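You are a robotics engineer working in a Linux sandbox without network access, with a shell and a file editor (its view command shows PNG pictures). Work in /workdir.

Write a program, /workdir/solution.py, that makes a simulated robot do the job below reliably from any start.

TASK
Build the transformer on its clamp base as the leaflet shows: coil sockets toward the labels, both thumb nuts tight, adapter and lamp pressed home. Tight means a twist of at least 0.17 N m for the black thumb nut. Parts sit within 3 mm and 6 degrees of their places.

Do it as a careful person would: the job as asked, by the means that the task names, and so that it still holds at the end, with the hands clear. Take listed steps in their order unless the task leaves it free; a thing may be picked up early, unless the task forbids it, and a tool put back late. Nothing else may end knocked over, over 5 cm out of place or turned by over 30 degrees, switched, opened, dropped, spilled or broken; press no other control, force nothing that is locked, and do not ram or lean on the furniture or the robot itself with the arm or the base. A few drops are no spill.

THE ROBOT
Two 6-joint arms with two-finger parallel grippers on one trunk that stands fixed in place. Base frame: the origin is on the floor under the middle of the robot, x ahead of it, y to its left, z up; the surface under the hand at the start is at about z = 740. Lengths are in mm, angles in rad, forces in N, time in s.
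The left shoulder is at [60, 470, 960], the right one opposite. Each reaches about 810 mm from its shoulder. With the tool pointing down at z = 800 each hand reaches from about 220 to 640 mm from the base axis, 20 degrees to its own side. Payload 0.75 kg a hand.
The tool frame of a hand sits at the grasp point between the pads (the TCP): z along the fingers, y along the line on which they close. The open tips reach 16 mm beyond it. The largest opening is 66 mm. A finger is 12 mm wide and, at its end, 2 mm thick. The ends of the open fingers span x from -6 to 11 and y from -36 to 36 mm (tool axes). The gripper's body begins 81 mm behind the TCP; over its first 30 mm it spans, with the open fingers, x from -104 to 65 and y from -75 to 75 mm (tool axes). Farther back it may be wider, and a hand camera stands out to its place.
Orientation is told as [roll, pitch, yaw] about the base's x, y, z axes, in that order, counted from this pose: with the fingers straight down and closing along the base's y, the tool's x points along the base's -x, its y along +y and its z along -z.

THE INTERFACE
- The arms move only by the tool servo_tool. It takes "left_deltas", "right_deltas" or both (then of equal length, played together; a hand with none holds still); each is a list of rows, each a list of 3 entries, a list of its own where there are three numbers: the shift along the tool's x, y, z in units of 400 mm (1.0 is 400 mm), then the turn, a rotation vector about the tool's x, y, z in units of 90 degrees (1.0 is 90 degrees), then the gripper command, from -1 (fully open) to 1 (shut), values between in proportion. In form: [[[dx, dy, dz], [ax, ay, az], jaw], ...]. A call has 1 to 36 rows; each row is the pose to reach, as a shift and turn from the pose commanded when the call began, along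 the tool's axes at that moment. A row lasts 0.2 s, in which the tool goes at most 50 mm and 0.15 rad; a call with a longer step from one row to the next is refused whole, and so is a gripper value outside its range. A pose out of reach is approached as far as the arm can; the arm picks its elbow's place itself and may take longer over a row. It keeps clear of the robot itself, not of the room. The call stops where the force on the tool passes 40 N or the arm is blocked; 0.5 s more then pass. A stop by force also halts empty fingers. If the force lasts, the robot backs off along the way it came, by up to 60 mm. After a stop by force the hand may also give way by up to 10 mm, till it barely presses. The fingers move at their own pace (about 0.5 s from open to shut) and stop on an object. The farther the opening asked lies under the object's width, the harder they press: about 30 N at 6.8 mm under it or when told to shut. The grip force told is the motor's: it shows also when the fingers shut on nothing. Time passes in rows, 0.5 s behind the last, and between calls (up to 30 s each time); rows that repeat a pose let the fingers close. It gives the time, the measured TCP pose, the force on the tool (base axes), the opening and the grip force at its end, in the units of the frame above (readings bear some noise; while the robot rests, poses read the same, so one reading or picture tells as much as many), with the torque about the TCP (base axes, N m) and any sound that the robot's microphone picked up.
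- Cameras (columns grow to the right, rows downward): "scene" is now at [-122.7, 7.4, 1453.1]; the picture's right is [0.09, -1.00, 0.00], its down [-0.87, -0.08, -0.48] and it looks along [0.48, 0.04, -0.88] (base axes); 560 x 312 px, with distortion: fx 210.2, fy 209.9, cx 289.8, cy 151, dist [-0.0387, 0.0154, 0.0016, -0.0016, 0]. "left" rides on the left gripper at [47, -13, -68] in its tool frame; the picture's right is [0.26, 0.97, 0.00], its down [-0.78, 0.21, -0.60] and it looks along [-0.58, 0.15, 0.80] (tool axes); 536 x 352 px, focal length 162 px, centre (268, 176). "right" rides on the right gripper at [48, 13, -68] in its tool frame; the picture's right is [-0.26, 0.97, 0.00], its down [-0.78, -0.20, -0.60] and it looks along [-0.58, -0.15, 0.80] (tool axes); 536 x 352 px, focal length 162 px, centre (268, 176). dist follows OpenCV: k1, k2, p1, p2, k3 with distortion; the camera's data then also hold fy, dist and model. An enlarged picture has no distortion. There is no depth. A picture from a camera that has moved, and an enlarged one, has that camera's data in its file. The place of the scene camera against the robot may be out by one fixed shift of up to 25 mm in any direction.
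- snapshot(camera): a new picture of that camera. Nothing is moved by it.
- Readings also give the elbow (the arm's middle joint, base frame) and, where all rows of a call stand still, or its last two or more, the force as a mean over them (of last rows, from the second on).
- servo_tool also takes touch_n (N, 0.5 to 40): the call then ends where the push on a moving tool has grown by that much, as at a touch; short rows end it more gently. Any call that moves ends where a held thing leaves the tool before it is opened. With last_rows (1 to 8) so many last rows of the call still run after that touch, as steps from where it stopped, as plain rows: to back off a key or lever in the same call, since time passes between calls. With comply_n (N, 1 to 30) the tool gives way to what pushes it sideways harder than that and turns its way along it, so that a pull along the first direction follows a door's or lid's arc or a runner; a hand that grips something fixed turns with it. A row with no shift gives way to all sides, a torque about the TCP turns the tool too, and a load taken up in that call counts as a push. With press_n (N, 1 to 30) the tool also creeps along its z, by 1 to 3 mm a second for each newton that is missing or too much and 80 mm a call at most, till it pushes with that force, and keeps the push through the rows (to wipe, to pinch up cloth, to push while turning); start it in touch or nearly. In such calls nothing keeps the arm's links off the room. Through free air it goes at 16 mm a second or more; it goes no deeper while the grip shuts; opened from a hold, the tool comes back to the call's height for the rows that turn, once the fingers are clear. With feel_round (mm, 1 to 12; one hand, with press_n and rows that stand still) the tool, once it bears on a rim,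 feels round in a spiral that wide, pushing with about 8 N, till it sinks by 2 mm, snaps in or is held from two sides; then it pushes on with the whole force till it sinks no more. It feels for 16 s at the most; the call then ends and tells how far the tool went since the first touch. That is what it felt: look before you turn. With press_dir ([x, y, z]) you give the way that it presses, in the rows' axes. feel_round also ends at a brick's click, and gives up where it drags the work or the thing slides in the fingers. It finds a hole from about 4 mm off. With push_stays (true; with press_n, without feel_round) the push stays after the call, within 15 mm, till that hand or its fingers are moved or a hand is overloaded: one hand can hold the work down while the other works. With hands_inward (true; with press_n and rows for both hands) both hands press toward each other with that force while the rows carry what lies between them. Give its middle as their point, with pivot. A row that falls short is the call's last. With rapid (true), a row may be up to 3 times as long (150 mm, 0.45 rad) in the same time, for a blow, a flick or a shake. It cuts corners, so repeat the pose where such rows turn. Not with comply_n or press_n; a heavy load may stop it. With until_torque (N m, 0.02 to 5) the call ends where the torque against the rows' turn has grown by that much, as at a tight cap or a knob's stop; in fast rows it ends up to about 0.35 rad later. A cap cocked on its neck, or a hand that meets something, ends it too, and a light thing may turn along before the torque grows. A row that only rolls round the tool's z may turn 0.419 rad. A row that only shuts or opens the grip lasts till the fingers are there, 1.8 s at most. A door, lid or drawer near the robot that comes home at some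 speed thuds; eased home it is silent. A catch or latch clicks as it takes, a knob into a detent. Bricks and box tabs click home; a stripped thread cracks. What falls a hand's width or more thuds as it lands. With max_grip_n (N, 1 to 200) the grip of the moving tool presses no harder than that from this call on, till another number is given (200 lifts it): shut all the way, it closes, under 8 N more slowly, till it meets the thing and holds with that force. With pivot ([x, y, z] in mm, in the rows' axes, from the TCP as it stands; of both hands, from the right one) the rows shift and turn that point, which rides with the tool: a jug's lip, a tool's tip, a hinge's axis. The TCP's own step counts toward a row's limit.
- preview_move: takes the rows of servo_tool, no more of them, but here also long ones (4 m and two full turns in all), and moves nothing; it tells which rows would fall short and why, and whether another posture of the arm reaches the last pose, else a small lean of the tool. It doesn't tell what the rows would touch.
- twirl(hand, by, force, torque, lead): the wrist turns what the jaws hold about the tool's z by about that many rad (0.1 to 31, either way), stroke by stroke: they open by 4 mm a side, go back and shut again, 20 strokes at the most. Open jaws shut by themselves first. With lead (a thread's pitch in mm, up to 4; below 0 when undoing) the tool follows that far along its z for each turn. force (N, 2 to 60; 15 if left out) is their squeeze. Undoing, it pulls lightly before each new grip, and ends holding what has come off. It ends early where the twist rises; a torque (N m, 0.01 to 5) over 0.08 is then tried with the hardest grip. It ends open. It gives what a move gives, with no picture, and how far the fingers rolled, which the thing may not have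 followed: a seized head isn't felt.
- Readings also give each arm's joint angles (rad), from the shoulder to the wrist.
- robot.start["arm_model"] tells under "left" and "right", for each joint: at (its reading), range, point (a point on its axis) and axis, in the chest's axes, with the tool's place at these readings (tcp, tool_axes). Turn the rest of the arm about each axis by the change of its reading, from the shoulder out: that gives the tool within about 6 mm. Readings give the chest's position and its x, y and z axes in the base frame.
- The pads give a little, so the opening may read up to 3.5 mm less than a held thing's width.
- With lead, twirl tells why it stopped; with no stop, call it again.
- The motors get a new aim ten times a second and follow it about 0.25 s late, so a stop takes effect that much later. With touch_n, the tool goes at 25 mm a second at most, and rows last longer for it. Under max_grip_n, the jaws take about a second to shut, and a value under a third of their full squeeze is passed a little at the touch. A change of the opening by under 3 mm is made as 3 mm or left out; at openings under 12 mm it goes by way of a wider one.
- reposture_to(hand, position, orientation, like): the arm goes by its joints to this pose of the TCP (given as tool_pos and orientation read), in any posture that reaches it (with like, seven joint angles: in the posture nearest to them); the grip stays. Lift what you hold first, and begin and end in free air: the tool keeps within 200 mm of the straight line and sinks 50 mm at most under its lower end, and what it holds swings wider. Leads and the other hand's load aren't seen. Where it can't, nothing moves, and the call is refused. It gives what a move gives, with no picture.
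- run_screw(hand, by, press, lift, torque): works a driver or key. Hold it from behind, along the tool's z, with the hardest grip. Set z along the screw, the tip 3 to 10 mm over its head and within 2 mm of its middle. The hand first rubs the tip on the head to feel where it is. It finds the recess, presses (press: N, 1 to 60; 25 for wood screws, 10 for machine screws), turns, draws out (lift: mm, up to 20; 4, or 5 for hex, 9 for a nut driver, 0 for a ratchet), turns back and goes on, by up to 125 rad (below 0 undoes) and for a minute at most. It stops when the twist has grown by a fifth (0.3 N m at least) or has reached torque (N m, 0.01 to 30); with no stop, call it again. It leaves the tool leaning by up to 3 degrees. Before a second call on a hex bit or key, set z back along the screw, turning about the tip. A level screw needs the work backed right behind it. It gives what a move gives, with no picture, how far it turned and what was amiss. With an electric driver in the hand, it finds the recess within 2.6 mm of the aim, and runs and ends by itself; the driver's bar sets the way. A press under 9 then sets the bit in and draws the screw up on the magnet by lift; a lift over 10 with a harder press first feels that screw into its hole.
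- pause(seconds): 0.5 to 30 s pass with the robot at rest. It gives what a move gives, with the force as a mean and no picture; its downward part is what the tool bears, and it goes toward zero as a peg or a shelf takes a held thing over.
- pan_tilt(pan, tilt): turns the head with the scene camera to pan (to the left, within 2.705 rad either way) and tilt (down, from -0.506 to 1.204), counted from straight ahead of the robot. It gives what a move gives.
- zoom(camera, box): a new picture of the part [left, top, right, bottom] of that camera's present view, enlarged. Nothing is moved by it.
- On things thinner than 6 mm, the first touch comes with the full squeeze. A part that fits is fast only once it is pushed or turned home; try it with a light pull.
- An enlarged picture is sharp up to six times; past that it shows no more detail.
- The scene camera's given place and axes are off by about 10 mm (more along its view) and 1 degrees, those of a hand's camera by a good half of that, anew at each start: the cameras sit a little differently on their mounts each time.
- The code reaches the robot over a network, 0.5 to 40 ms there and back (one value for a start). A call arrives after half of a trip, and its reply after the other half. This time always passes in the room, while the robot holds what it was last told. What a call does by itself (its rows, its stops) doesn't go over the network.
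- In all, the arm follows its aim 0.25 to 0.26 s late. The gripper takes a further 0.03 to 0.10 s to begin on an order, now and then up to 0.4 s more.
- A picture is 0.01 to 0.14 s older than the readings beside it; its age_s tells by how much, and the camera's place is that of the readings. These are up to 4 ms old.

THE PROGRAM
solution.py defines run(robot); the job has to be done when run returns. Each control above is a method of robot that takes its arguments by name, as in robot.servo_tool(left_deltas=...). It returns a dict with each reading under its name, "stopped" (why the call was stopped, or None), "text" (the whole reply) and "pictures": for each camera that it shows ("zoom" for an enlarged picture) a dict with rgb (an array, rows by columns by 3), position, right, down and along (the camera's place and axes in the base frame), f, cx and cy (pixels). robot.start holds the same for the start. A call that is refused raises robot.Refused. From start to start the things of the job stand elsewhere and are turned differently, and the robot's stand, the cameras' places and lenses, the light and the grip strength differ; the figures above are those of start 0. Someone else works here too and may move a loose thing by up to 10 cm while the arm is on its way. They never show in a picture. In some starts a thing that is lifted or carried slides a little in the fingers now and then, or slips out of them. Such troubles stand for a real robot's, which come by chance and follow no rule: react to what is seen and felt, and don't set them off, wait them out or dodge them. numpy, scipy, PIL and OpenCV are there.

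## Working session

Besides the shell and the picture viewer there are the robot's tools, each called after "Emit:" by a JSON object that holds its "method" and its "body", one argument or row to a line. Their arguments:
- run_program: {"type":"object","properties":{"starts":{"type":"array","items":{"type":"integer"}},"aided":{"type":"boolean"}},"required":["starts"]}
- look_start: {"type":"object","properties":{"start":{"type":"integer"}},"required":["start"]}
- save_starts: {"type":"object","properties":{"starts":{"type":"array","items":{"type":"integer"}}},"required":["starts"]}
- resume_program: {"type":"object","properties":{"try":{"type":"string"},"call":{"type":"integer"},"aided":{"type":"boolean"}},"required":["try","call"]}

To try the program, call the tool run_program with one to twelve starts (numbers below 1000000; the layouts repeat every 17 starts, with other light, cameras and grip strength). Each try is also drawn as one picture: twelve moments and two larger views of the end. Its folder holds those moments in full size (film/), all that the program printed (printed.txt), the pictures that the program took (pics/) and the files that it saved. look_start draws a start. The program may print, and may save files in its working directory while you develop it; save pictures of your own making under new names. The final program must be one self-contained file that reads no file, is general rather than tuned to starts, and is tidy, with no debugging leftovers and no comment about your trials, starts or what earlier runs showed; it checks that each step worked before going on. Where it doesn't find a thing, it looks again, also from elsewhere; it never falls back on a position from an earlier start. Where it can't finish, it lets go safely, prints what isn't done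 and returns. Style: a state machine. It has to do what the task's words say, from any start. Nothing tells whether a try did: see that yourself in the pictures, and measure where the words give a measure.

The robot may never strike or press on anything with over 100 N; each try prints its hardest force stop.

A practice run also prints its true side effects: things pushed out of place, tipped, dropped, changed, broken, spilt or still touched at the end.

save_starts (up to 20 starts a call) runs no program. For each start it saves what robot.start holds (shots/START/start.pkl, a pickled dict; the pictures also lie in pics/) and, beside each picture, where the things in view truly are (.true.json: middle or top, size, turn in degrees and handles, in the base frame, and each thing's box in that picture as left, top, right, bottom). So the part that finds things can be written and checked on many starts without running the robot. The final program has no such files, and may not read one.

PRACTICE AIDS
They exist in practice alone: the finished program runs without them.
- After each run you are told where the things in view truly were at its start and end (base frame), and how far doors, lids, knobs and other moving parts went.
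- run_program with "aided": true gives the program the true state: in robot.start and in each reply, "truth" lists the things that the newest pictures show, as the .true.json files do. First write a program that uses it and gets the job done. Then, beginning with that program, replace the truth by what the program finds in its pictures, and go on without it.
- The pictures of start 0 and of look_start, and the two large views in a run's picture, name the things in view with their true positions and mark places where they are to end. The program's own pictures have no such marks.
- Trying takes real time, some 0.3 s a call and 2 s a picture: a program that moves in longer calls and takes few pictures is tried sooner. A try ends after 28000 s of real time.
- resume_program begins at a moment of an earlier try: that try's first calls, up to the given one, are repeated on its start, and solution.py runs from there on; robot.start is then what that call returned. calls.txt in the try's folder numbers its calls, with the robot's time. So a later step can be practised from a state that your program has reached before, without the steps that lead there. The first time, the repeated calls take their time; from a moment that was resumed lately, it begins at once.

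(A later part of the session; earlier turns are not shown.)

```bash
cd /workdir && cat src/f_plan.py
```

```text
# ---------------------------------------------------------------------------
# Free space, as a map of heights
# ---------------------------------------------------------------------------

class Ground:
    """The height of the table and the things on it, for each square mm."""

    CORNER, SIZE = np.array([100, -620]), np.array([800, 1280])
    ROBOT_PLATFORM = 178, 843.0  # up to this x, so high, with the margin that the servo keeps
    NEIGHBOURS = 525, 830.0  # from this y on, so high

    def __init__(self, things):
        self.heights = np.full(self.SIZE, TABLE_TOP, np.float32)
        self.heights[:self.ROBOT_PLATFORM[0] - self.CORNER[0]] = self.ROBOT_PLATFORM[1]
        self.heights[:, self.NEIGHBOURS[0] - self.CORNER[1]:] = self.NEIGHBOURS[1]
        for thing in things:
            for solid in thing.shape.solids:
                self._raise(solid, thing.place)

    def _raise(self, solid, T):
        corners = self.cell(apply(T, solid.corners))
        (x0, y0), (x1, y1) = corners.min(0), corners.max(0) + 1
        x, y = np.arange(x0, x1)[:, None] + self.CORNER[0], np.arange(y0, y1) + self.CORNER[1]
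        top, bottom = np.inf, -np.inf
        for a, b, c, d in solid.planes @ inv(T):
            level = -(a * x + b * y + d) / (max(c, 1e-6) if c >= 0 else min(c, -1e-6))
            top, bottom = (np.minimum(top, level), bottom) if c >= 0 else (top, np.maximum(bottom, level))
        patch = self.heights[x0:x1, y0:y1]
        np.maximum(patch, np.where(top > bottom, top, 0), out=patch)

    def cell(self, points):
        return np.clip((points[..., :2] - self.CORNER + 0.5).astype(np.int32), 0, self.SIZE - 1)

    def under(self, points):
        cell = self.cell(points)
        return self.heights[cell[..., 0], cell[..., 1]]

    def settle(self, kind, T, ceiling=np.inf):
        """Where a thing let go at T comes to rest on what is not above ceiling, and whether it lies flat there."""
        for tipped in range(3):
            points, centre = apply(T, kind.skin), apply(T, kind.balance)
            floor = np.minimum(self.under(points), ceiling)
            if np.ptp(floor) < 0.5 and not tipped:
                return shifted(T, UP * (floor - points[:, 2]).max()), True
            levers = np.c_[np.ones(len(points)), (points - centre)[:, :2]]
            lift, a, b = linprog([1, 0, 0], -levers, points[:, 2] - floor, bounds=[(None, None)] + [(-0.15, 0.15)] * 2).x
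            T = pose(centre + lift * UP, turn((b, -a, 0))) @ pose(-centre) @ T
        return T, False


class Space(Ground):
    """The ground grown by several margins, to test points for the room they have."""

    ROOMS = np.array([1, 3, 6, 9, 12, 18, 36, 48, 60, 72])

    def __init__(self, things):
        super().__init__(things)
        grown, layers = self.heights, []
        cross, square = (cv2.getStructuringElement(shape, (3, 3)) for shape in (cv2.MORPH_CROSS, cv2.MORPH_RECT))
        for room in range(1, self.ROOMS[-1] + 1):
            grown = cv2.dilate(grown, square) + 1 if room % 3 == 1 else np.maximum(cv2.dilate(grown, cross), grown + 1)
            if room in self.ROOMS:
                layers.append((grown * 16).astype(np.int16))
        self.layers = np.stack(layers).ravel()

    def grown(self, points, room, wider=0):
        """The height under points of the ground grown by room; wider goes that many layers further."""
        layer = np.clip(np.searchsorted(self.ROOMS, room) + wider, 0, len(self.ROOMS) - 1)
        cell = self.cell(points)
        return self.layers[(layer * self.SIZE[0] + cell[..., 0]) * self.SIZE[1] + cell[..., 1]] / np.float32(16)

    def cramped(self, points, room, wider=0):
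        return self.grown(points, room, wider) > points[..., 2]


def carried(T, points):
    """The points of a body at each of the poses T."""
    return points.astype(np.float32) @ np.swapaxes(T[:, :3, :3], 1, 2).astype(np.float32) + T[:, None, :3, 3].astype(np.float32)


def body(arm, q, opening):
    """Points on the hand and along the forearm for each of the postures, and the room they need."""
    T, elbow, wrist, _ = chain(q)
    skin, room = hand_skin(arm.side, 2 * round(opening / 2 + 0.3))
    hand = carried(arm.root.place @ T, np.vstack([skin, [(0, 0, -150), (0, 0, -175)]]))
    forearm = apply(arm.root.place, wrist[:, None] + np.linspace(0, 1, 8)[:, None] * (elbow - wrist)[:, None])
    return np.concatenate([hand, forearm.astype(np.float32)], 1), np.r_[room, 36, 36, np.full(8, 48)]


def posture_costs(space, arm, T, weight, opening, lift, lenient=False):
    """What it costs to stand at each tool pose and to rise from it by lift; infinite if that cannot be."""
    q, above, leeway = arm.posture_for(T), arm.posture_for(pose(lift * UP) @ T), 0.08 * lenient
    cost = np.maximum(strain(q, leeway), strain(above, leeway)) + np.where(np.abs(q - above).max(1) < 0.7 + leeway, 0, np.inf)
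    overload = np.maximum(burden(q, weight) - arm.strength + 0.5, 0)
    cost += 0.7 * overload + np.where(overload > 0.5, np.where(q[:, 1] > 1.1 + leeway, np.inf, 3 * ramp(q[:, 1], 0.9, 1.1)), 0)
    for grudge in arm.grudges:
        cost += np.exp(-(((T - grudge) * (2, 2, 2, 0.02)) ** 2).sum((1, 2)))
    possible = np.flatnonzero(np.isfinite(cost))
    for batch in np.array_split(possible, len(possible) // 1000 + 1):
        points, room = body(arm, q[batch], opening)
        hit = space.cramped(points[:, room > lenient], room[room > lenient], -lenient).any(1)
        cost[batch[hit]] = np.inf
        points = points[~hit]
        cost[batch[~hit]] += 0.1 * np.sqrt(space.cramped(points, room, 1).sum(1)) + 0.04 * np.sqrt(space.cramped(points, room, 2).sum(1))
    return cost


# ---------------------------------------------------------------------------
# Paths through free space
# ---------------------------------------------------------------------------

def raised(arm, q, height):
    """The posture with the hand higher up, drawn in toward the shoulder where it must be."""
    T = shifted(forward(q), height * UP)
    wrist = T[:3, 3] - HAND_LENGTH * T[:3, 2]
    limit = np.sqrt(max(max(585, norm(chain(q)[2])) ** 2 - wrist[2] ** 2, 1))
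    T[:2, 3] -= unit(wrist[:2]) * max(norm(wrist[:2]) - limit, 0)
    return np.clip(inverse(T), np.minimum(LOWEST, q), np.maximum(HIGHEST, q))


def folding(arm, q, shoulder, random, daring):
    """Waypoints from q that fold the hand in under the arm, so that the shoulder can rise to an angle."""
    swung = q + random.normal(0, 0.3 * daring) * np.array([1, 0, 0, 0, 0, 0])
    folded = np.array([swung[0], q[1], 0.5, 0, 2.15, np.clip(q[5] + random.normal(0, daring), -2.8, 2.8)])
    while burden(folded, arm.weight) > arm.strength - 0.2:
        folded[2] += 0.03
    return [swung, folded, folded + max(q[1] - shoulder, 0.3) * np.array([0, -1, 1, 0, 0, 0])]


def plan_path(space, arm, goal):
    """Waypoints from the arm's posture to goal that keep the hand and its load clear."""
    start = arm.posture
    load = apply(arm.load.local, arm.load.kind.skin) if arm.load else np.zeros((0, 3))
    if start[1] - goal[1] < 0.07:
        goal = arm.within_strength(start, goal)

    def crowding(a, b):
        """For postures from a to b: whether the arm is cramped, and whether it is near anything."""
        q = np.linspace(a, b, int(norm((b - a) * (600, 600, 450, 230, 230, 120)) / 6) + 2)
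        points, room = body(arm, q, arm.opening)
        points = np.concatenate([points, carried(arm.root.place @ forward(q), load)], 1)
        room = np.r_[room, np.ones(len(load))]
        return space.cramped(points, room, -1).any(1), space.cramped(points, np.maximum(room + 6, 12)).any(1)

    def too_heavy(a, b):
        return (a[1] - b[1]) * arm.overloaded(np.linspace(a, b, 12)).mean() > 0.01

    def clear(way):
        return not any(too_heavy(a, b) or crowding(a, b)[1].any() for a, b in zip(way, way[1:]))

    def exits(q, leaving):
        """Lists of waypoints that lead from q into the open."""
        found = [] if crowding(q, q)[1][0] else [[q]]
        way = [q]
        for height in (25, 55, 95, 145, 205):
            above = raised(arm, q, height)
            if leaving:
                above = arm.within_strength(q, above)
            elif arm.overloaded(q):
                above = above if above[1] < q[1] else with_shoulder_at(q[1], above)
            way = way + [above]
            hit, near = crowding(way[-2], way[-1])
            if hit[2:].any():
                break
            if not near[-1]:
                straight = not crowding(q, way[-1])[0][2:].any() and height < 60
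                found.append([q, way[-1]] if straight else [q, way[1], way[-1]] if len(way) < 5 else [q, way[2], way[-1]])
        return found

    def length(way):
        return sum(norm((b - a) * (500, 500, 300, 200, 200, 120)) + 40 for a, b in zip(way, way[1:]))

    if length([start, goal]) < 130 and not too_heavy(start, goal) and not crowding(start, goal)[0].any():
        return [goal]
    pairs = sorted(itertools.product(exits(start, True), exits(goal, False)), key=lambda p: length(p[0] + p[1][::-1]))
    for out, into in pairs:
        if clear([out[-1], into[-1]]):
            return out[1:] + into[::-1]
    random = np.random.default_rng(0)
    for attempt in range(400 if pairs else 0):
        out, into = pairs[random.integers(len(pairs))]
        a, b, daring = out[-1], into[-1], 0.5 + attempt / 130
        if arm.overloaded(a) and (attempt % 2 or b[1] < a[1]):
            vias = folding(arm, a, b[1], random, daring)
        else:
            detour = random.normal((0, -0.3, 0.15, 0, 0, 0), (0.2, 0.25, 0.25, 0.4, 0.4, 0.5)) * daring
            vias = [np.clip((a + b) / 2 + detour, LOWEST + 0.1, HIGHEST - 0.1)]
        if clear([a, *vias, b]):
            return out[1:] + vias + into[::-1]
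    raise Setback(f"no free path for the {arm.side} arm")


# ---------------------------------------------------------------------------
# Choosing a grasp, and where to set a part down if one grasp cannot do it all
# ---------------------------------------------------------------------------

GRASP_PLAY, RELEASE_PLAY = 10.0, 6.0


def hand_fits(kind, tool, opening, up):
    """Whether the hand can come down to the pose tool, in a part's frame, without meeting the part."""
    skin, room = hand_skin("left", opening)
    rise = unit(up - (up @ tool[:3, 1]) * tool[:3, 1])
    points = np.vstack([apply(tool, skin) + height * rise for height in (0, 15, 35)])
    near = np.linalg.norm(points - kind.shape.middle, axis=1) < kind.shape.radius + 6
    return (kind.shape.gap(points[near]) > np.tile(np.where(room > 3, 5, -0.1), 3)[near]).all()


def insecurity(kind, tools, points, up):
    """A cost for grasps that lean, close up and down, or let the part's weight turn it between the pads."""
    axis = tools[:, :3, 1]
    twist = (np.cross(kind.balance - points, up) * axis).sum(1) * kind.weight
    return 0.7 * (1 + tools[:, :3, 2] @ up) + 4 * (axis @ up) ** 2 + (twist / 70) ** 2


class Grasps:
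    """All the proper ways to hold a kind of part: tool poses in the part's frame."""

    def __init__(self, kind):
        rows = []
        for point, axis, width, cost in kind.grips:
            first = unit(np.cross(axis, UP if abs(axis[2]) < 0.5 else X_AXIS))
            for angle, side, depth in itertools.product(np.arange(48) * 7.5 * DEG, SIDES, (6.5, 3.0)):
                z, y = turn(angle * axis) @ first, side * axis
                R = np.c_[np.cross(y, z), y, z]
                rows.append((pose(point + R @ (depth * UP - FINGERTIP), R), point, width, cost + (6.5 - depth) / 7))
        self.kind, self._usable = kind, {}
        self.tool, self.point, self.width, self.cost = map(np.array, zip(*rows))

    def usable(self, up):
        """The grasps that can be taken from above while the part's direction up is up, and their costs."""
        key = tuple(np.round(up, 2) + 0.0)
        if key not in self._usable:
            index = np.flatnonzero((np.abs(self.tool[:, :3, 1] @ up) < 0.5) & (self.tool[:, :3, 2] @ up < -0.2))
            index = np.array([i for i in index if hand_fits(self.kind, self.tool[i], self.width[i], up)], int)
            self._usable[key] = index, self.cost[index] + insecurity(self.kind, self.tool[index], self.point[index], up)
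        return self._usable[key]

    def transfer(self, arm, i, rest=None):
        return Transfer(arm, self.tool[i], self.point[i], self.tool[i, :3, 1], self.width[i], self.width[i],
                        self.width[i] + GRASP_PLAY, to_seat=rest is None, rest=rest)


grasps_of = functools.lru_cache(Grasps)


def hold_costs(space, arms, kind, places, play, lift, wanted=None):
    """Costs, for each place, of each pair of an arm and a grasp."""
    grasps = grasps_of(kind)
    usable = [grasps.usable(T[2, :3]) for T in places]
    at = np.concatenate([np.full(len(index), k) for k, (index, _) in enumerate(usable)])
    index, own = (np.concatenate(column) for column in zip(*usable))
    costs = np.full((len(places), len(arms), len(grasps.tool)), np.inf, np.float32)
    for (a, arm), width in itertools.product(enumerate(arms), set(grasps.width)):
        some = (grasps.width[index] == width) & (True if wanted is None else wanted[a, index])
        T = np.asarray(places)[at[some]] @ grasps.tool[index[some]]
        costs[at[some], a, index[some]] = own[some] + posture_costs(space, arm, T, kind.weight, width + play, lift)
    return costs


def nearest_twin(kind, R, to):
    """The turn R or one that looks the same, whichever tips the part least from the turn to."""
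    return max((R @ twin for twin in kind.twins), key=lambda other: other[2] @ to[2] + 0.01 * np.trace(other.T @ to))


def tipping(kind, R, rests):
    """The least turn, along the part's own axes, that tips it from the turn R into one of the rests."""
    up = max((rest[2] @ twin for rest in rests for twin in kind.twins), key=lambda up: up @ R[2])
    return unit(np.cross(up, R[2])) * np.arccos(np.clip(up @ R[2], -1, 1))


def resting_places(space, kind, turns):
    """Poses in which the part can be set down on free patches of the board."""
    free = (np.abs(space.heights - BOARD_TOP) < 0.3).astype(np.uint8)
    room = cv2.distanceTransform(free, cv2.DIST_L2, 3)[::5, ::5]
    cells = np.stack(np.indices(room.shape), -1) * 5 + space.CORNER
    farthest = np.max([np.linalg.norm(cells - shoulder[:2], axis=2) for shoulder in SHOULDERS.values()], 0)
    merit = np.where(room > 12, np.minimum(room, 45) - farthest / 6, -np.inf)
    places = []
    for _ in range(14):
        if not np.isfinite(merit.max()):
            break
        spot = cells[np.unravel_index(merit.argmax(), merit.shape)]
        merit[np.linalg.norm(cells - spot, axis=2) < 22 + len(places) / len(turns) / 3] = -np.inf
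        for R, yaw in itertools.product(turns, np.arange(18) * 20 * DEG):
            R = rot_z(yaw) @ R
            T = pose(np.r_[spot - (R @ kind.shape.middle)[:2], BOARD_TOP - (kind.skin @ R[2]).min()], R)
            skin = apply(T, kind.skin)
            if space.under(skin).min() > BOARD_TOP - 1 and not space.cramped(skin * (1, 1, 0) + (BOARD_TOP + 7) * UP, 6).any():
                places.append(T)
    return places


@dataclasses.dataclass
class Transfer:
    """One pick and place: who takes the part how, and whether to its seat or to a resting place.

    The fingers close on the part's point along its axis. It is width wide if they meet it squarely,
    and span wide as they come; they come with the opening."""

    arm: Arm
    grasp: np.ndarray
    point: np.ndarray
    axis: np.ndarray
    width: float
    span: float
    opening: float
    to_seat: bool = False
    rest: np.ndarray = None


def cheapest(costs):
    return np.unravel_index(costs.argmin(), costs.shape)


@functools.lru_cache
def surface(kind):
    ends = zip(kind.shape.corners.min(0), kind.shape.corners.max(0))
    grid = np.stack(np.meshgrid(*(np.linspace(a, b, int((b - a) / 2) + 1) for a, b in ends)), -1).reshape(-1, 3)
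    return grid[np.abs(kind.shape.gap(grid) + 0.7) < 1.2]


def pinched(kind, tool, width):
    """From where to where along the tool's y a part lies between the fingers, if both get a hold on it."""
    x, y, z = (apply(inv(tool), surface(kind)) - FINGERTIP).T
    between = (z < 0) & (np.abs(x) < 5 - 0.36 * z) & (np.abs(y) < 0.7 * width + 4)
    y, z = y[between], z[between]
    if len(y) and np.ptp(y) > width - 2 and max(z[y < y.min() + 2].min(), z[y > y.max() - 2].min()) < -4:
        return y.min(), y.max()
    return np.nan, np.nan


def plan_removal(space, arms, part, count=8000):
    """A transfer that only takes the part elsewhere, if need be by a skew or shallow grasp."""
    kind, up, random = part.kind, part.place[2, :3], np.random.default_rng(0)
    grips = [*kind.grips, *kind.poor_grips]
    picks = random.choice([i for i, grip in enumerate(grips) if abs(grip[1] @ up) < 0.85], count)
    point, axis, width, cost = (np.array(column, float)[picks] for column in zip(*grips))
    axis, depth = axis * random.choice(SIDES, (count, 1)), random.uniform(-2, 7, count)
    y = unit(axis + random.normal(size=(count, 3)) * random.choice((0, 0.2, 0.3, 0.4), (count, 1)))
    x = unit(np.cross(y, random.normal(-up, 0.8, (count, 3))))
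    z, skew = np.cross(x, y), np.arccos(np.minimum((y * axis).sum(1), 1))
    tools = np.tile(np.eye(4), (count, 1, 1))
    tools[:, :3] = np.stack([x, y, z, point - FINGERTIP[0] * x + (depth - FINGERTIP[2])[:, None] * z], -1)
    cost += (skew / (20 * DEG)) ** 2 + (7 - depth) / 7 + insecurity(kind, tools, point, up)
    options = []
    for arm in arms:
        index = np.flatnonzero((skew < 36 * DEG) & (z @ up < -0.3) & np.isfinite(strain(arm.posture_for(part.place @ tools))))
        low, high = np.reshape([pinched(kind, tools[i], width[i]) for i in index], (-1, 2)).T
        centred = tools[index]
        centred[:, :3, 3] += y[index] * (low + high)[:, None] / 2
        openings = 2 * np.ceil((high - low + RELEASE_PLAY) / 2)
        for opening in set(openings[openings <= FULL_OPENING]):
            some = np.flatnonzero(openings == opening)
            totals = cost[index[some]] + posture_costs(space, arm, part.place @ centred[some], kind.weight, opening, 40)
            options += [(total, Transfer(arm, centred[k], point[i], axis[i], width[i], max(high[k] - low[k], width[i]), opening))
                        for total, k, i in zip(totals, some, index[some]) if np.isfinite(total)]
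    options.sort(key=lambda option: option[0])
    return next((option for _, option in options if hand_fits(kind, option.grasp, option.opening, up)), None)


def plan_transfer(space, arms, step):
    """The first transfer of the cheapest chain that brings the step's part to its seat."""
    kind, now, regrasp = step.part.kind, step.part.place, 2.5
    grasps = grasps_of(kind)
    taking = hold_costs(space, arms, kind, [now], GRASP_PLAY, 40)[0]
    if np.isinf(taking.min()):
        return None
    goals = [step.goal @ pose(rotation=twin) for twin in kind.twins]
    ending = hold_costs(space, arms, kind, goals, RELEASE_PLAY, step.depth + 14)
    to_go = (ending + np.array([step.awkwardness(goal @ grasps.tool) for goal in goals])[:, None]).min(0)
    a, g = cheapest(taking + to_go)
    best = taking[a, g] + to_go[a, g]
    direct = grasps.transfer(arms[a], g) if np.isfinite(best) else None
    if best <= taking.min() + to_go.min() + regrasp:
        return direct

    turns = [nearest_twin(kind, R, now[:3, :3]) for R in kind.rests]
    nearest = max(range(len(turns)), key=lambda k: turns[k][2] @ now[2, :3])
    for chosen, wanted in (([turns[k] for k in {0, nearest}], np.isfinite(taking) | np.isfinite(to_go)), (turns, None)):
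        places = resting_places(space, kind, chosen)
        if not places:
            continue
        holding = hold_costs(space, arms, kind, places, GRASP_PLAY, 40, wanted)
        onward = to_go
        for _ in range(1 if wanted is not None else 3):
            from_place = (holding + onward).min((1, 2)) + regrasp
            setting_down = holding + from_place[:, None, None]
            onward = np.minimum(to_go, setting_down.min(0))
        total = taking + setting_down
        p, a, g = cheapest(total)
        if total[p, a, g] < best:
            return grasps.transfer(arms[a], g, places[p])
        if direct:
            break
    return direct


def turning_pose(arm, nut):
    """The hand around a nut, as upright as the arm's reach allows, with the last joint in the middle of its range."""
    centre = nut.place[:3, 3]
    out = unit((centre - arm.root.place[:3, 3]) * (1, 1, 0))
    leans, y = np.arange(0, 30, 0.25) * DEG, np.cross(UP, out)
    axes = np.outer(np.sin(leans), out) - np.outer(np.cos(leans), UP)
    poses = np.array([pose(centre - 15.4 * z, np.c_[np.cross(y, z), y, z]) for z in axes])
    return poses[np.argmin((leans / (15 * DEG)) ** 2 + 4 * ramp(arm.posture_for(poses)[:, 2], 0.85, 0.3) ** 2)]
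```

```bash
cd /workdir && cat src/e_arm.py
```

```text
# ---------------------------------------------------------------------------
# Kinematics, for whole arrays of postures at once
# ---------------------------------------------------------------------------

SHOULDERS = {"left": np.array([60.0, 470.0, 960.0]), "right": np.array([60.0, -470.0, 960.0])}
UPPER_ARM, ELBOW_SET, FOREARM, HAND_LENGTH = np.hypot(60, 300), np.arctan2(60, 300), 300.0, 199.7
TOOL_IN_WRIST, TOOL_DOWN = rot_y(90 * DEG), rot_y(np.pi)
LOWEST = np.array([-2.0, -1.5, 0.42, -2.9, 0.22, -2.95])
HIGHEST = np.array([2.0, 1.19, 2.95, 2.9, 2.0, 2.95])


def spin(axis, angles):
    i, j = (axis + 1) % 3, (axis + 2) % 3
    R = np.zeros(np.shape(angles) + (3, 3))
    R[..., axis, axis] = 1
    R[..., i, i] = R[..., j, j] = np.cos(angles)
    R[..., j, i] = np.sin(angles)
    R[..., i, j] = -R[..., j, i]
    return R


def chain(q):
    """Tool pose, elbow, wrist and joint axes, from the shoulder."""
    q = np.moveaxis(np.asarray(q, float), -1, 0)
    waist = spin(2, q[0])
    elbow = waist @ spin(1, q[1]) @ np.array([60.0, 0, 300])
    forearm = waist @ spin(1, q[1] + q[2] - 90 * DEG)
    wrist = elbow + FOREARM * forearm[..., 0]
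    pitched = forearm @ spin(0, q[3]) @ spin(1, q[4])
    T = np.zeros(q.shape[1:] + (4, 4))
    T[..., :3, :3] = pitched @ spin(0, q[5]) @ TOOL_IN_WRIST
    T[..., :3, 3], T[..., 3, 3] = wrist + HAND_LENGTH * pitched[..., 0], 1
    axes = [waist[..., 2], waist[..., 1], waist[..., 1], forearm[..., 0], pitched[..., 1], pitched[..., 0]]
    return T, elbow, wrist, np.stack(axes, -2)


def forward(q):
    return chain(q)[0]


def jacobian(q):
    """Change of the tool's pose, along its own axes, per change of each joint."""
    T, elbow, wrist, axes = chain(q)
    levers = T[:3, 3] - np.array([np.zeros(3), np.zeros(3), elbow, wrist, wrist, wrist])
    return np.hstack([np.cross(axes, levers) @ T[:3, :3], axes @ T[:3, :3]]).T


def inverse(T):
    """Joint angles with the elbow up and the wrist bent forward; a stretched arm if out of reach."""
    wrist = T[..., :3, 3] - HAND_LENGTH * T[..., :3, 2]
    out, up = np.hypot(wrist[..., 0], wrist[..., 1]), wrist[..., 2]
    cosine = (out ** 2 + up ** 2 - UPPER_ARM ** 2 - FOREARM ** 2) / (2 * UPPER_ARM * FOREARM)
    bend = np.arccos(np.clip(cosine, -1, 0.99))
    waist = np.arctan2(wrist[..., 1], wrist[..., 0])
    lift = np.arctan2(out, up) - np.arctan2(FOREARM * np.sin(bend), UPPER_ARM + FOREARM * np.cos(bend))
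    M = np.swapaxes(spin(2, waist) @ spin(1, lift + bend - 90 * DEG), -1, -2) @ T[..., :3, :3] @ TOOL_IN_WRIST.T
    return np.stack([waist, lift - ELBOW_SET, bend + ELBOW_SET, np.arctan2(M[..., 1, 0], -M[..., 2, 0]),
                     np.arccos(np.clip(M[..., 0, 0], -1, 1)), np.arctan2(M[..., 0, 1], M[..., 0, 2])], -1)


def strain(q, leeway=0.0):
    """A cost that rises toward the limits of the joints and is infinite near them."""
    spare = np.minimum(q - LOWEST, HIGHEST - q) - (0, 0.03, 0.1, 0.1, 0.08, 0.1)
    cost = (ramp(spare, 0.35, 0) ** 2).sum(-1) + 0.04 * q[..., 3] ** 2
    return np.where((spare > -leeway).all(-1), cost, np.inf)


def burden(q, weight):
    """The torque in N m that the arm's own weight and a load put on the shoulder."""
    T, elbow, wrist, axes = chain(q)
    moment = 8.6 * elbow + 11.8 * wrist + (6.2 + weight) * T[..., :3, 3]
    return (np.cross(UP, moment) * axes[..., 1, :]).sum(-1) / 1000


def with_shoulder_at(angle, q):
    """A posture that puts the tool where q does, and tilts it as little as the shoulder's angle allows."""
    T, others, weights = forward(q), [0, 2, 3, 4, 5], np.array([1, 1, 1, 40, 40, 40])
    held = q + (angle - q[1]) * np.array([0, 1, -1.5, 0, 0.5, 0])
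    for _ in range(5):
        J = jacobian(held)[:, others] * weights[:, None]
        held[others] += np.linalg.lstsq(J, change_between(forward(held), T) * weights, rcond=None)[0]
        held[others] = np.clip(held, np.minimum(LOWEST, q), np.maximum(HIGHEST, q))[others]
    return held


def blend(A, B, part):
    return nudge(A, part * change_between(A, B))


# ---------------------------------------------------------------------------
# Driving an arm
# ---------------------------------------------------------------------------

class Setback(Exception):
    """A step has not worked; the job may go on after a fresh look."""


class Linkage(Node):
    """The joints: their readings, and the offsets by which the true angles differ."""

    def __init__(self, belief, root, read):
        self.belief, self.parent, self.read, self.offsets = belief, root, read, np.zeros(6)
        self.slot = belief.add(self, np.diag([0.008, 0.008, 0.008, 0.025, 0.025, 0.045]) ** 2)

    @property
    def local(self):
        return forward(self.read + self.offsets)

    def slope(self):
        return adjoint(self.place) @ jacobian(self.read + self.offsets)

    def shift(self, change):
        self.offsets = self.offsets + change


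class Drive:
    """How far the aim must lead each soft joint: its sag, plus its friction in the way it moves.

    A Kalman filter learns the rest: a drift of the tool's pose that changes as the aim moves on,
    and for each joint an offset and more or less friction."""

    STIFFNESS = np.array([100.0, 265, 227, 50, 100, 20])  # N m / rad
    SAG = np.array([0, 26, 9.5, 38, 17.6, 0]) / 1000  # rad, with the hand 500 mm out from the joint
    FRICTION = np.array([2.3, 2.9, 2.8, 2.3, 2.9, 2.6]) / 1000
    LOAD_FRICTION = np.array([0, 17.3, 5.6, 0, 0, 0]) / 1000
    SCATTER = np.diag(np.repeat([0.7, 0.002, 0.001, 0.0007], [3, 3, 6, 6]) ** 2)
    MEMORY = np.repeat([30.0, 1000, 1e5], 6)  # mm

    def __init__(self):
        self.learned, self.covariance = np.zeros(18), self.SCATTER.copy()

    def slope(self, q, way):
        to_tool = np.kron(np.eye(2), forward(q)[:3, :3].T)
        return np.c_[np.linalg.solve(jacobian(q), to_tool), np.eye(6), np.diag(way)]

    def lead(self, q, way, push, weight):
        """push is the force that the tool is to exert and weight what it carries, in N."""
        T, elbow, wrist, axes = chain(q)
        joints = np.array([np.zeros(3), np.zeros(3), elbow, wrist, wrist, wrist])
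        lever = (np.cross((wrist + T[:3, 3]) / 2 - joints, UP) * axes).sum(1) / 500
        bend = jacobian(q)[:3].T @ ((push + weight * UP) @ T[:3, :3]) / 1000 / self.STIFFNESS
        friction = self.FRICTION + self.LOAD_FRICTION * np.abs(lever) * (1 + weight / 25)
        return self.SAG * lever + bend + way * friction + self.slope(q, way) @ self.learned

    def forget(self, distance):
        kept = np.exp(-distance / self.MEMORY)
        self.learned *= kept
        self.covariance = self.covariance * np.outer(kept, kept) + self.SCATTER * (1 - kept ** 2)

    def learn(self, q, way, moved, shortfall):
        """Returns the part of the joints' shortfall that is real, not rounding of the encoders."""
        H = self.slope(q, way) * moved[:, None]
        cross = self.covariance @ H.T
        gain = cross @ np.linalg.inv(H @ cross + 0.001 ** 2 * np.eye(6))
        self.learned += gain @ shortfall
        self.covariance -= gain @ cross.T
        return H @ gain @ shortfall


class Arm:
    CAMERAS = {
        "left": pose((47.4, -12.5, -68), Rotation.from_euler("ZX", (75.16, -36.63), degrees=True).as_matrix()),
        "right": pose((47.3, 12.5, -67.8), Rotation.from_euler("ZX", (104.84, -36.62), degrees=True).as_matrix())}
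    SLACK = spread(0.7, 0.2)
    ROUNDING = 0.0014  # of the joint readings

    def __init__(self, robot, side, belief):
        self.robot, self.side = robot, side
        self.root = Node(belief, None, pose(SHOULDERS[side]), spread((2, 2, 3), 0.15))
        self.joints = Linkage(belief, self.root, self.reading(robot.start))
        self.tool = Node(belief, self.joints, np.eye(4), self.SLACK)
        self.camera = Node(belief, self.tool, self.CAMERAS[side], spread((4, 4, 9), 0.6))
        self.drive, self.push, self.way = Drive(), np.zeros(3), np.zeros(6)
        self.aim = self.goal = self.joints.read
        self.jaw, self.load, self.reply, self.synced = FULL_OPENING, None, robot.start, False
        self.strength = 14.6  # N m: under a greater burden the shoulder holds, but cannot rise
        self.grudges = []  # poses of the tool at which something has failed
        self.sounds = ""

    @property
    def place(self):
        return self.tool.place

    @property
    def opening(self):
        return self.reply[self.side + "_gripper_width"]

    @property
    def posture(self):
        return self.joints.read + self.joints.offsets

    @property
    def weight(self):
        return self.load.kind.weight if self.load else 0

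    @property
    def twist(self):
        """The torque against a clockwise roll."""
        return -self.place[:3, 2] @ self.reply[self.side + "_wrist_torque"]

    def reading(self, reply):
        """The joint readings, refined by the finer reading of the tool's pose."""
        mirror = -1 if self.side == "left" else 1
        q = np.delete(reply[self.side + "_joint angles"], 2) * (mirror, 1, 1, mirror, 1, mirror)
        told = pose(reply[self.side + "_tool_pos"] - SHOULDERS[self.side],
                    Rotation.from_euler("xyz", reply[self.side + "_orientation"]).as_matrix() @ TOOL_DOWN)
        weights = np.array([0.004] * 3 + [1.0] * 3)
        J, miss = jacobian(q) * weights[:, None], change_between(forward(q), told) * weights
        return q + np.linalg.solve(J.T @ J + np.eye(6), J.T @ miss)

    def take_over(self):
        """Sets the servo's aim to a known pose near the present one, as rows count from it."""
        aim = self.aim_for(self.joints.read, np.zeros(6))
        T = forward(aim)
        try:
            self.reply = self.robot.reposture_to(
                hand=self.side, position=(T[:3, 3] + SHOULDERS[self.side]).tolist(),
                orientation=Rotation.from_matrix(T[:3, :3] @ TOOL_DOWN).as_euler("xyz").tolist(),
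                like=list(self.reply[self.side + "_joint angles"]))
        except self.robot.Refused:
            return
        self.aim, self.way, self.goal, self.synced = aim, np.zeros(6), self.joints.read, True
        self.check_stop()
        self.note(self.reading(self.reply))

    def check_stop(self):
        """After a stop the servo aims at the pose in which the arm rests; at the end of its reach, near that."""
        stopped = self.reply["stopped"]
        if stopped or "out of reach" in self.reply["text"]:
            self.goal, self.synced = self.reading(self.reply), False
            self.aim = self.goal if stopped else self.aim_for(self.goal, self.way)
            self.note(self.goal)
            raise Setback(f"the {self.side} arm was stopped: {stopped or 'out of reach'}")

    def posture_for(self, T):
        return inverse(inv(self.root.place) @ T @ inv(self.tool.local))

    def overloaded(self, q):
        return burden(q, self.weight) > self.strength

    def within_strength(self, last, q):
        """The posture q, or the next best one if the shoulder cannot rise to it from the posture last."""
        return with_shoulder_at(last[1], q) if q[1] < last[1] and self.overloaded(last) else q

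    def place_at(self, q):
        return self.root.place @ forward(q) @ self.tool.local

    @staticmethod
    def row(origin, aim, jaw):
        step = change_between(forward(origin), forward(aim))
        return [list(step[:3] / 400), list(step[3:] / (90 * DEG)), 1 - 2 * jaw / FULL_OPENING]

    def send(self, aims, jaws=None, **options):
        """Plays one row for each aim, split into as many rows and calls as the servo needs."""
        rows, last = [], self.aim
        for aim, jaw in zip(aims, jaws or [self.jaw] * len(aims)):
            step = change_between(forward(last), forward(aim))
            pure_roll = norm(step[:5] * (1, 1, 1, 200, 200)) < 1e-6
            count = int(max(norm(step[:3]) / 47, norm(step[3:]) / (0.41 if pure_roll else 0.142))) + 1
            rows += [(last + (aim - last) * (k + 1) / count, jaw) for k in range(count)]
            last = aim
        while rows:
            origin, deltas = self.aim, []
            while rows and len(deltas) < 36 and not (deltas and norm(deltas[-1][1]) > 1.7):
                self.aim, self.jaw = rows.pop(0)
                deltas.append(self.row(origin, self.aim, self.jaw))
            self.reply = self.robot.servo_tool(**{self.side + "_deltas": deltas}, **options)
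            self.sounds += str(self.reply.get("heard", ""))
            self.check_stop()
        return self.reading(self.reply)

    def note(self, read):
        distance = norm((read - self.joints.read) * (500, 500, 300, 200, 200, 100))
        self.tool.fade(np.exp(-distance / 100), self.SLACK)
        self.tool.doubt(spread(0.4, 0.1))
        self.joints.read = read

    def aim_for(self, goal, way):
        return goal + self.drive.lead(goal, way, self.push, self.weight)

    def follow(self, postures, free=True, dwell=0):
        """Goes through the postures, a row for each. A move that is not free may meet resistance."""
        start = last = self.joints.read if free else self.goal
        rows, way = [], self.way
        for q in postures:
            goal = self.within_strength(last + self.joints.offsets, q) - self.joints.offsets
            moving = np.abs(goal - last) > 0.0003
            way, last = np.where(moving, np.sign(goal - last), way), np.where(moving, goal, last)
            rows.append((goal, way))
        step = change_between(forward(self.aim), forward(self.aim_for(goal, way)))
        self.drive.forget(norm(step[:3]) + 380 * norm(step[3:]) + 0.5)
        try:
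            read = self.send([self.aim_for(*row) for row in rows + rows[-1:] * dwell])
        except Setback:
            if goal[1] < self.joints.read[1] - 0.02 and burden(self.posture, self.weight) > 13.8:
                self.strength = min(self.strength, burden(self.posture, self.weight) - 0.3)
            raise
        self.goal, self.way = goal, way
        if free and self.synced:
            moved = last != start
            real = self.drive.learn(goal, way, moved, goal - read)
            read = np.clip(np.where(moved, goal - real, start), read - self.ROUNDING, read + self.ROUNDING)
        self.note(read)

    def travel(self, waypoints):
        """Goes along straight lines in joint space, easing in and out of each."""
        postures, last = [], self.posture
        for q in waypoints:
            along_way = forward(np.linspace(last, q, 8))
            steps = np.array([change_between(a, b) for a, b in zip(along_way, along_way[1:])])
            rows = max(np.linalg.norm(steps[:, :3], axis=1).sum() / 34, np.linalg.norm(steps[:, 3:], axis=1).sum() / 0.115,
                       np.abs(q - last).max() / 0.14)
            speed = np.minimum(np.minimum(np.arange(int(rows) + 3) + 1, np.arange(int(rows) + 3)[::-1] + 0.7), 3)
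            postures += [last + (q - last) * part for part in speed.cumsum() / speed.sum()]
            last = q
        self.follow(postures, dwell=1)

    def slide(self, T, pace=10.0, free=True, dwell=0):
        """Takes the tool straight to T at pace mm a row."""
        start = self.place if free else self.place_at(self.goal + self.joints.offsets)
        step = change_between(start, T)
        count = int(max(norm(step[:3]), 120 * norm(step[3:])) / pace) + 1
        postures = np.array([self.posture_for(blend(start, T, (k + 1) / count)) for k in range(count)])
        beyond = np.maximum(LOWEST - postures, postures - HIGHEST).max() > 0.07
        if beyond or np.abs(np.diff(postures, axis=0, prepend=[self.posture])).max() > 1:
            raise Setback(f"the {self.side} arm cannot reach")
        self.follow(postures, free, dwell)

    def bear_down(self, force):
        """Leans straight down with a force on what stops the tool; returns whether the servo can aim so far."""
        sinking = np.linalg.solve(jacobian(self.goal), np.r_[-forward(self.goal)[2, :3], 0, 0, 0])
        self.push, self.way = -force * UP, np.tanh(sinking / 0.0004)
        aim = self.aim_for(self.goal, self.way)
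        if "fall short" in self.robot.preview_move(**{self.side + "_deltas": [self.row(self.aim, aim, self.jaw)]})["text"]:
            return False
        self.note(self.send([aim] * 4))
        return True

    def roll(self, angle, pace=0.41, **options):
        """Turns the last joint alone to an angle."""
        way = np.r_[self.way[:5], np.sign(angle - self.posture[5])]
        goal = np.r_[self.goal[:5], angle - self.joints.offsets[5]]
        aim = np.r_[self.aim[:5], self.aim_for(goal, way)[5]]
        read = self.send(np.linspace(self.aim, aim, int(abs(aim[5] - self.aim[5]) / pace) + 2)[1:], **options)
        self.goal, self.way = goal, way
        self.note(np.clip(np.r_[self.joints.read[:5], goal[5]], read - self.ROUNDING, read + self.ROUNDING))

    def squeeze(self, opening, **options):
        """Opens or shuts the fingers and leaves the aim as it is."""
        read = self.send([self.aim] * 2, [opening] * 2, **options)
        self.note(np.clip(self.joints.read, read - self.ROUNDING, read + self.ROUNDING))

    def set_jaw(self, opening, **options):
        """Opens or shuts the fingers while the joints rest in the middle of their friction."""
        self.way, self.goal = np.zeros(6), self.joints.read
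        aim = self.aim_for(self.goal, self.way)
        opening = float(np.clip(opening, 0, FULL_OPENING))
        read = self.send([aim] * 3, [self.jaw, opening, opening], **options)
        self.note(np.clip(self.goal, read - self.ROUNDING, read + self.ROUNDING))
```

```bash
cd /workdir && W=170 tmp/tr.sh 038_start61 | grep -n -v 'inspect\|== choose' | awk -F'[][]' '1' | tail -75 | head -48; cat src/b_parts.py | sed -n 60,189p
```

```text
267:[691 733s] == carry (1544)
268:[691 733s] == set_down (1544)
270:[699 743s] adapter left at [399.3 -54.6 757.5 52.2 -90.7 -91 ] grasp [0 7.7 7 110.4 -110.4 29.6] rest False
271:[699 743s] == approach (1565)
272:[703 757s] == grasp (1581)
273:[707 759s] off [-16.2 -0.5 -9.5 0.2 0 0.2]
274:[709 761s] off [-14.1 0.5 -8.5 -0.2 0.3 -0.1]
275:[711 762s] off [-0.1 0 0.4 -0.4 0.2 -0.1]
276:[712 764s] width 33.0 34 21.8
277:[714 765s] in hand [-0.2 0 0.6 -0.3 0.1 -0.2]
278:[714 765s] == carry (1598)
279:[714 765s] == align (1598)
280:[718 775s] off seat [-0.7 0.2 31.3 0.4 0.2 0.4] F [1.7, -1.9, 4.9] T[-3 0 31.] y180 t1
281:[721 777s] off seat [0.9 -0.7 23.9 0.2 -0.1 -0.4] F [-0.7, 0.0, 2.3] T[-1 0 24.] y179 t1
282:[724 778s] off seat [0.6 0.8 21.1 0.1 0 -0.1] F [-8.2, 8.7, 1.9] T[-1 2 21.] y179 t1
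283:[727 780s] off seat [-1.1 -0.3 17.1 0 0.1 0.2] F [0.7, -0.7, 3.1] T[-3 0 17.] y180 t1
284:[727 780s] == insert (1632)
285:[730 782s] off seat [0.3 0.2 10.4 0.3 -0.2 0 ] F [1.6, -1.4, 6.3] T[-1 0 10.] y179 t1
286:[733 784s] off seat [0.4 0.6 5.6 0.4 -0.2 -0.2] F [-0.5, 1.4, 6.9] T[-1 2 5.] y179 t1
287:[733 784s] == press (1646)
288:[735 785s] push 10 [5.0, -5.5, 13.2] None T[-1 0 5.] y179 t1
289:[737 785s] off seat [0.1 0.6 4.9 0.3 -0.5 -0.1] F [5.0, -5.5, 13.2] T[-1 0 5.] y179 t1
290:[739 787s] push 16 [7.7, -8.8, 17.4] None T[-1 0 4.] y179 t1
291:[741 787s] off seat [-0.2 0.8 4.5 0.3 -0.6 -0.3] F [7.7, -8.8, 17.4] T[-1 0 4.] y179 t1
292:[743 789s] push 22 [3.9, -3.3, 18.2] None T[-2 0 2.] y179 t2
293:[745 789s] off seat [-0.4 -0.1 2.6 1.4 -0.5 -0.5] F [3.9, -3.3, 18.2] T[-3 0 -1.] y179 t2
294:[747 791s] push 28 [12.1, -10.8, 22.5] None T[-2 -2 -1.] y179 t2
295:[749 791s] off seat [-0.9 -0.5 -1.2 2.1 0.1 -0.5] F [12.1, -10.8, 22.5] T[-2 -2 -1.] y179 t2
296:[749 791s] == release (1673)
297:[752 795s] released [-0.7 -0.2 -1.3 1.6 0.9 -0.4] T[-1 0 -1.] y179 t1
298:[752 795s] == check (1682)
299:[756 803s] check adapter 0.69 [-0.8 0.1 0.1 2.8 0.2 -0.9] T[-1 0 -1.] y179 t1
301:[756 803s] lamp right at [636.4 -90.8 754.1 85.3 -1.2 -28.8] grasp [9.9 15.9 3.8 -70.5 112.1 -77 ] rest False
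302:[756 803s] == approach (1696)
303:[762 814s] locate right lamp False 1.23 [637.6 -91.1 752.8 85.7 -2.3 -25.8] 0.57
304:[762 814s] == grasp (1712)
305:[766 818s] off [-12.8 2.2 -13.4 0.2 -0.5 -0.1]
306:[768 820s] off [-9.4 1.6 -11 0.2 -0.4 0 ]
307:[770 821s] off [-0.3 -0.2 0.4 -0.1 -0.3 -0.2]
308:[771 822s] width 21.1 22.0 22.5
309:[773 824s] fit r lamp JUMP n137 s0.60 v0.95 m60 [-0.3 3.5 1.3 -10.5 1.4 -14.5]
310:[773 824s] in hand [-4.4 0.5 0.2 5.2 -1.1 3 ]
311:[773 824s] == carry (1731)
312:[773 824s] == set_down (1732)
313:[774 826s] SETBACK lamp the right arm was stopped: stopped in row 4 (right hand): the held thing left the tool; the commanded pose is now the measured one
314:[774 826s] == recover (1735)
315:[776 829s] == search (1741)
316:[786 834s] fit s leaflet JUMP n126 s0.84 v1.00 m763 [-2.3 1.6 -9.7 0.2 6.8 1.1]
               for x in (-LEG_X, LEG_X)]
    seams = [(np.array([(side * 25, y, -15), (side * 45, y, -15)]), (0, y / 10, 0), "steel", "steel")
             for side in SIDES for y in (-10, 10)]
    grips = [((side * LEG_X, 0, z), X_AXIS, 20, 0) for side in SIDES for z in (0, 10, 22)]
    grips += [((x, 0, -25), Z_AXIS, 20, 0.3) for x in (-8, 0, 8)] + [((0, 0, -22), Y_AXIS, 20, 0.5)]
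    grips += [((side * LEG_X, 0, 0), Y_AXIS, 20, 0.5) for side in SIDES]
    return Kind(Shape(solids, seams), ["iron"], [LEVEL, rot_x(90 * DEG), rot_y(90 * DEG), rot_x(np.pi)],
                HALF_TURN, grips, weight=5.8, balance=(0, 0, -6.6))


def make_yoke():
    twins = [rot_x(k * 90 * DEG) @ twin for k in range(4) for twin in HALF_TURN]
    grips = [((x, 0, 0), axis, 20, 0) for x in (-24, -12, 0, 12, 24) for axis in (Y_AXIS, Z_AXIS)]
    return Kind(Shape([box((-45, 45), (-10, 10), (-10, 10), "iron", 0.5)]), ["iron"],
                [LEVEL, rot_y(90 * DEG)], twins, grips, weight=2.8)


def make_bar():
    marks = [(circle(side * POST_X, 0, 5 * face, 3.75, 16), face * UP, "steel", "white")
             for side in SIDES for face in SIDES]
    marks += [(rectangle((-92, 92), (-11, 11), 5 * face), face * UP, "white", "steel") for face in SIDES]
    grips = [((x, 0, 0), axis, width, abs(x) / 60)
             for x in (-36, -18, 0, 18, 36) for axis, width in ((Y_AXIS, 22), (Z_AXIS, 10))]
    return Kind(Shape([box((-92, 92), (-11, 11), (-5, 5), "steel", 0.5)], marks), ["white"],
                [LEVEL, rot_x(90 * DEG)], BRICK_TURNS, grips, weight=1.1)


def make_coil(colour):
    bore = (10.75, 10.75)
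    solids = frame((23, 23), bore, (18.8, 22), colour) + frame((23, 23), bore, (-22, -18.8), colour)
    solids += frame((21.4, 21.4), bore, (-18.8, 18.8), "copper")
    solids += [box((-23, 23), (-48, -23.2), (-22, 0.5), colour, 0.7)]
    marks = [(circle(side * PIN_X, SOCKET_Y, 0.5, radius, 16), UP, inside, outside) for side in SIDES
             for radius, inside, outside in ((2.35, "black", "white"), (3.7, "white", colour))]
    grips = [((0, y, z), X_AXIS, 46, cost) for y, z, cost in ((-4, 16, 0), (-4, 5, 0), (-35, -9, 0.3))]
    grips += [((0, 0, 16), Y_AXIS, 46, 0), ((0, 0, 12), Y_AXIS, 46, 0)]
    grips += [((x, y, 0), Z_AXIS, 44, 0.3) for x, y in ((-16, 0), (16, 0), (0, 16))]
    rests = [LEVEL, rot_x(np.pi), rot_y(90 * DEG), rot_y(-90 * DEG), rot_x(-90 * DEG), rot_x(90 * DEG)]
    return Kind(Shape(solids, marks), [colour, "copper"], rests, [LEVEL], grips, weight=1.2, balance=(0, -4, -1))


def make_module(colour, paint, head):
    solids = [box((-17, 17), (-8.5, 8.5), (-11, 11), paint, 1.2)] + head
    solids += [lathe(side * PIN_X, 0, [(-26, 0.8), (-24.5, 1.9), (-11, 1.9)], "steel", 12) for side in SIDES]
    grips = [((0, 0, z), X_AXIS, 34, abs(z) / 20) for z in (0, 3)] + [((0, 0, 3), Y_AXIS, 17, 0.3)]
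    grips += [((16.5 * x, 8 * y, 0), Z_AXIS, 22, 1.5) for x in SIDES for y in SIDES]
    by_the_pins = [((0, 0, -19), X_AXIS, 22.8, 1.0)]
    return Kind(Shape(solids, step=1), [colour], [rot_x(90 * DEG), rot_y(90 * DEG)], HALF_TURN, grips, by_the_pins, weight=0.2)


def make_adapter():
    return make_module("iron", "iron", [lathe(0, 0, [(11, 6), (14, 6)], "steel"),
                                        lathe(0, 0, [(14, 4.8), (25.3, 4.8)], "steel")])


def make_lamp():
    bulb = [(23 + 6.45 * np.sin(a), 6.45 * np.cos(a)) for a in np.linspace(-1.2, 1.45, 7)]
    return make_module("white", "ivory", [lathe(0, 0, [(11, 5), (17, 5)], "steel"), lathe(0, 0, bulb, "bulb", 16)])


def make_nut():
    solids = [lathe(0, 0, [(-3.5, 12.3), (7.5, 12.3)], "iron", 24), lathe(0, 0, [(-7.5, 7), (-3.5, 7)], "iron", 12)]
    marks = [(circle(0, 0, 7.5 * face, 3.35, 16), face * UP, "steel", "iron") for face in SIDES]
    twins = [rot_z(k * 30 * DEG) for k in range(12)]
    grips = [((0, 0, z), twin[:, 0], 24.4, cost) for twin in twins[:6] for z, cost in ((2, 0), (-0.5, 1.2))]
    by_the_faces = [((0, 0, 0), Z_AXIS, 15, 0.5)]
    return Kind(Shape(solids, marks, step=1), ["iron"], [LEVEL, rot_x(np.pi), rot_x(90 * DEG)], twins, grips, by_the_faces, weight=0.1)


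BOARD, LEAFLET, BASE = make_board(), make_leaflet(), make_base()
CORE, YOKE, BAR, NUT = make_core(), make_yoke(), make_bar(), make_nut()
BLUE_COIL, RED_COIL, ADAPTER, LAMP = make_coil("blue"), make_coil("red"), make_adapter(), make_lamp()
HOLDER_SLOTS = [pose((x, 90, 31)) for x in (209, 261)]
STORAGE = {BAR: [pose((-195, 87, 15))], ADAPTER: HOLDER_SLOTS, LAMP: HOLDER_SLOTS}  # on the board


# ---------------------------------------------------------------------------
# The hand, in tool axes
# ---------------------------------------------------------------------------

FULL_OPENING = 66.0
FINGERTIP = np.array([3.2, 0.0, 16.4])
# Cross-sections of a finger: z, half width inside, half width outside, inner y, outer y.
FINGER_SECTIONS = np.array([(16.4, 4.95, 4.95, 0.33, 1.65), (-48, 27.9, 18.4, 6.4, 29.4), (-78, 26, 24, 6.4, 30)])


def finger_section(z, side, opening):
    inner, outer, near, far = (np.interp(-z, -FINGER_SECTIONS[:, 0], column) for column in FINGER_SECTIONS.T[1:])
    return np.array([(FINGERTIP[0] + x, side * (opening / 2 + y), z)
                     for x, y in ((-inner, near), (inner, near), (outer, far), (-outer, far))])


@functools.lru_cache(32)
def fingers(opening):
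    """The fingers as the hand's camera sees them."""
    solids = []
    for side in SIDES:
        tip, slim, wide, root = (finger_section(z, side, opening) for z in (16.4, -20, -48, -78))
        knuckle = [(3 + 26 * np.cos(a), side * (opening / 2 + y), -54 + 26 * np.sin(a))
                   for a in np.arange(12) * 30 * DEG for y in (7, 30)]
        solids += [Solid(np.vstack([tip, slim]), "finger"), Solid(np.vstack([slim, wide])),
                   Solid(np.vstack([root, knuckle]))]
    return Shape(solids, step=0.8)


HAND_BODY = Shape([box((-17, 31), (-76, 76), (-101, -77)), box((-41, 35), (-35, 35), (-220, -101)),
                   box((-116, -41), (-21, 21), (-141, -99)), box((31, 64), (-26, 26), (-101, -66))])
LIMB = Shape([box((-35, 35), (-35, 35), (-30, 330))])


def box_skin(x, y, z, step=12.5):
    """Points on the faces of a box, but for the face toward the wrist."""
    grid = np.array(list(itertools.product(*(np.linspace(a, b, int(np.ceil((b - a) / step)) + 1) for a, b in (x, y, z)))))
    return grid[np.isin(grid[:, 0], x) | np.isin(grid[:, 1], y) | (grid[:, 2] == z[1])]


@functools.lru_cache(64)
def hand_skin(side, opening):
    """Points on the hand, and the room in mm that each must keep."""
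    parts = []
    for z in (16.4, 13, 9, 4, -2, -8, -15, -22, -30, -39, -48, -58, -68):
        for finger in SIDES:
            ring = finger_section(z, finger, opening)
            if z < 0:
                ring = np.vstack([ring, (ring + np.roll(ring, 1, 0))[1:] / 2])
            parts.append((ring, 1 if z > 0 else 3))
    camera_y = (-26, -6) if side == "left" else (6, 26)
    parts += [(box_skin((-17, 31), (-76, 76), (-101, -77)), 6), (box_skin((-41, 11), (-22, 22), (-136, -102), 17), 6),
              (box_skin((-116, -41), (-21, 21), (-141, -99), 14), 6), (box_skin((42, 64), camera_y, (-96, -72)), 6)]
    return np.vstack([p for p, _ in parts]), np.concatenate([np.full(len(p), room) for p, room in parts])
```

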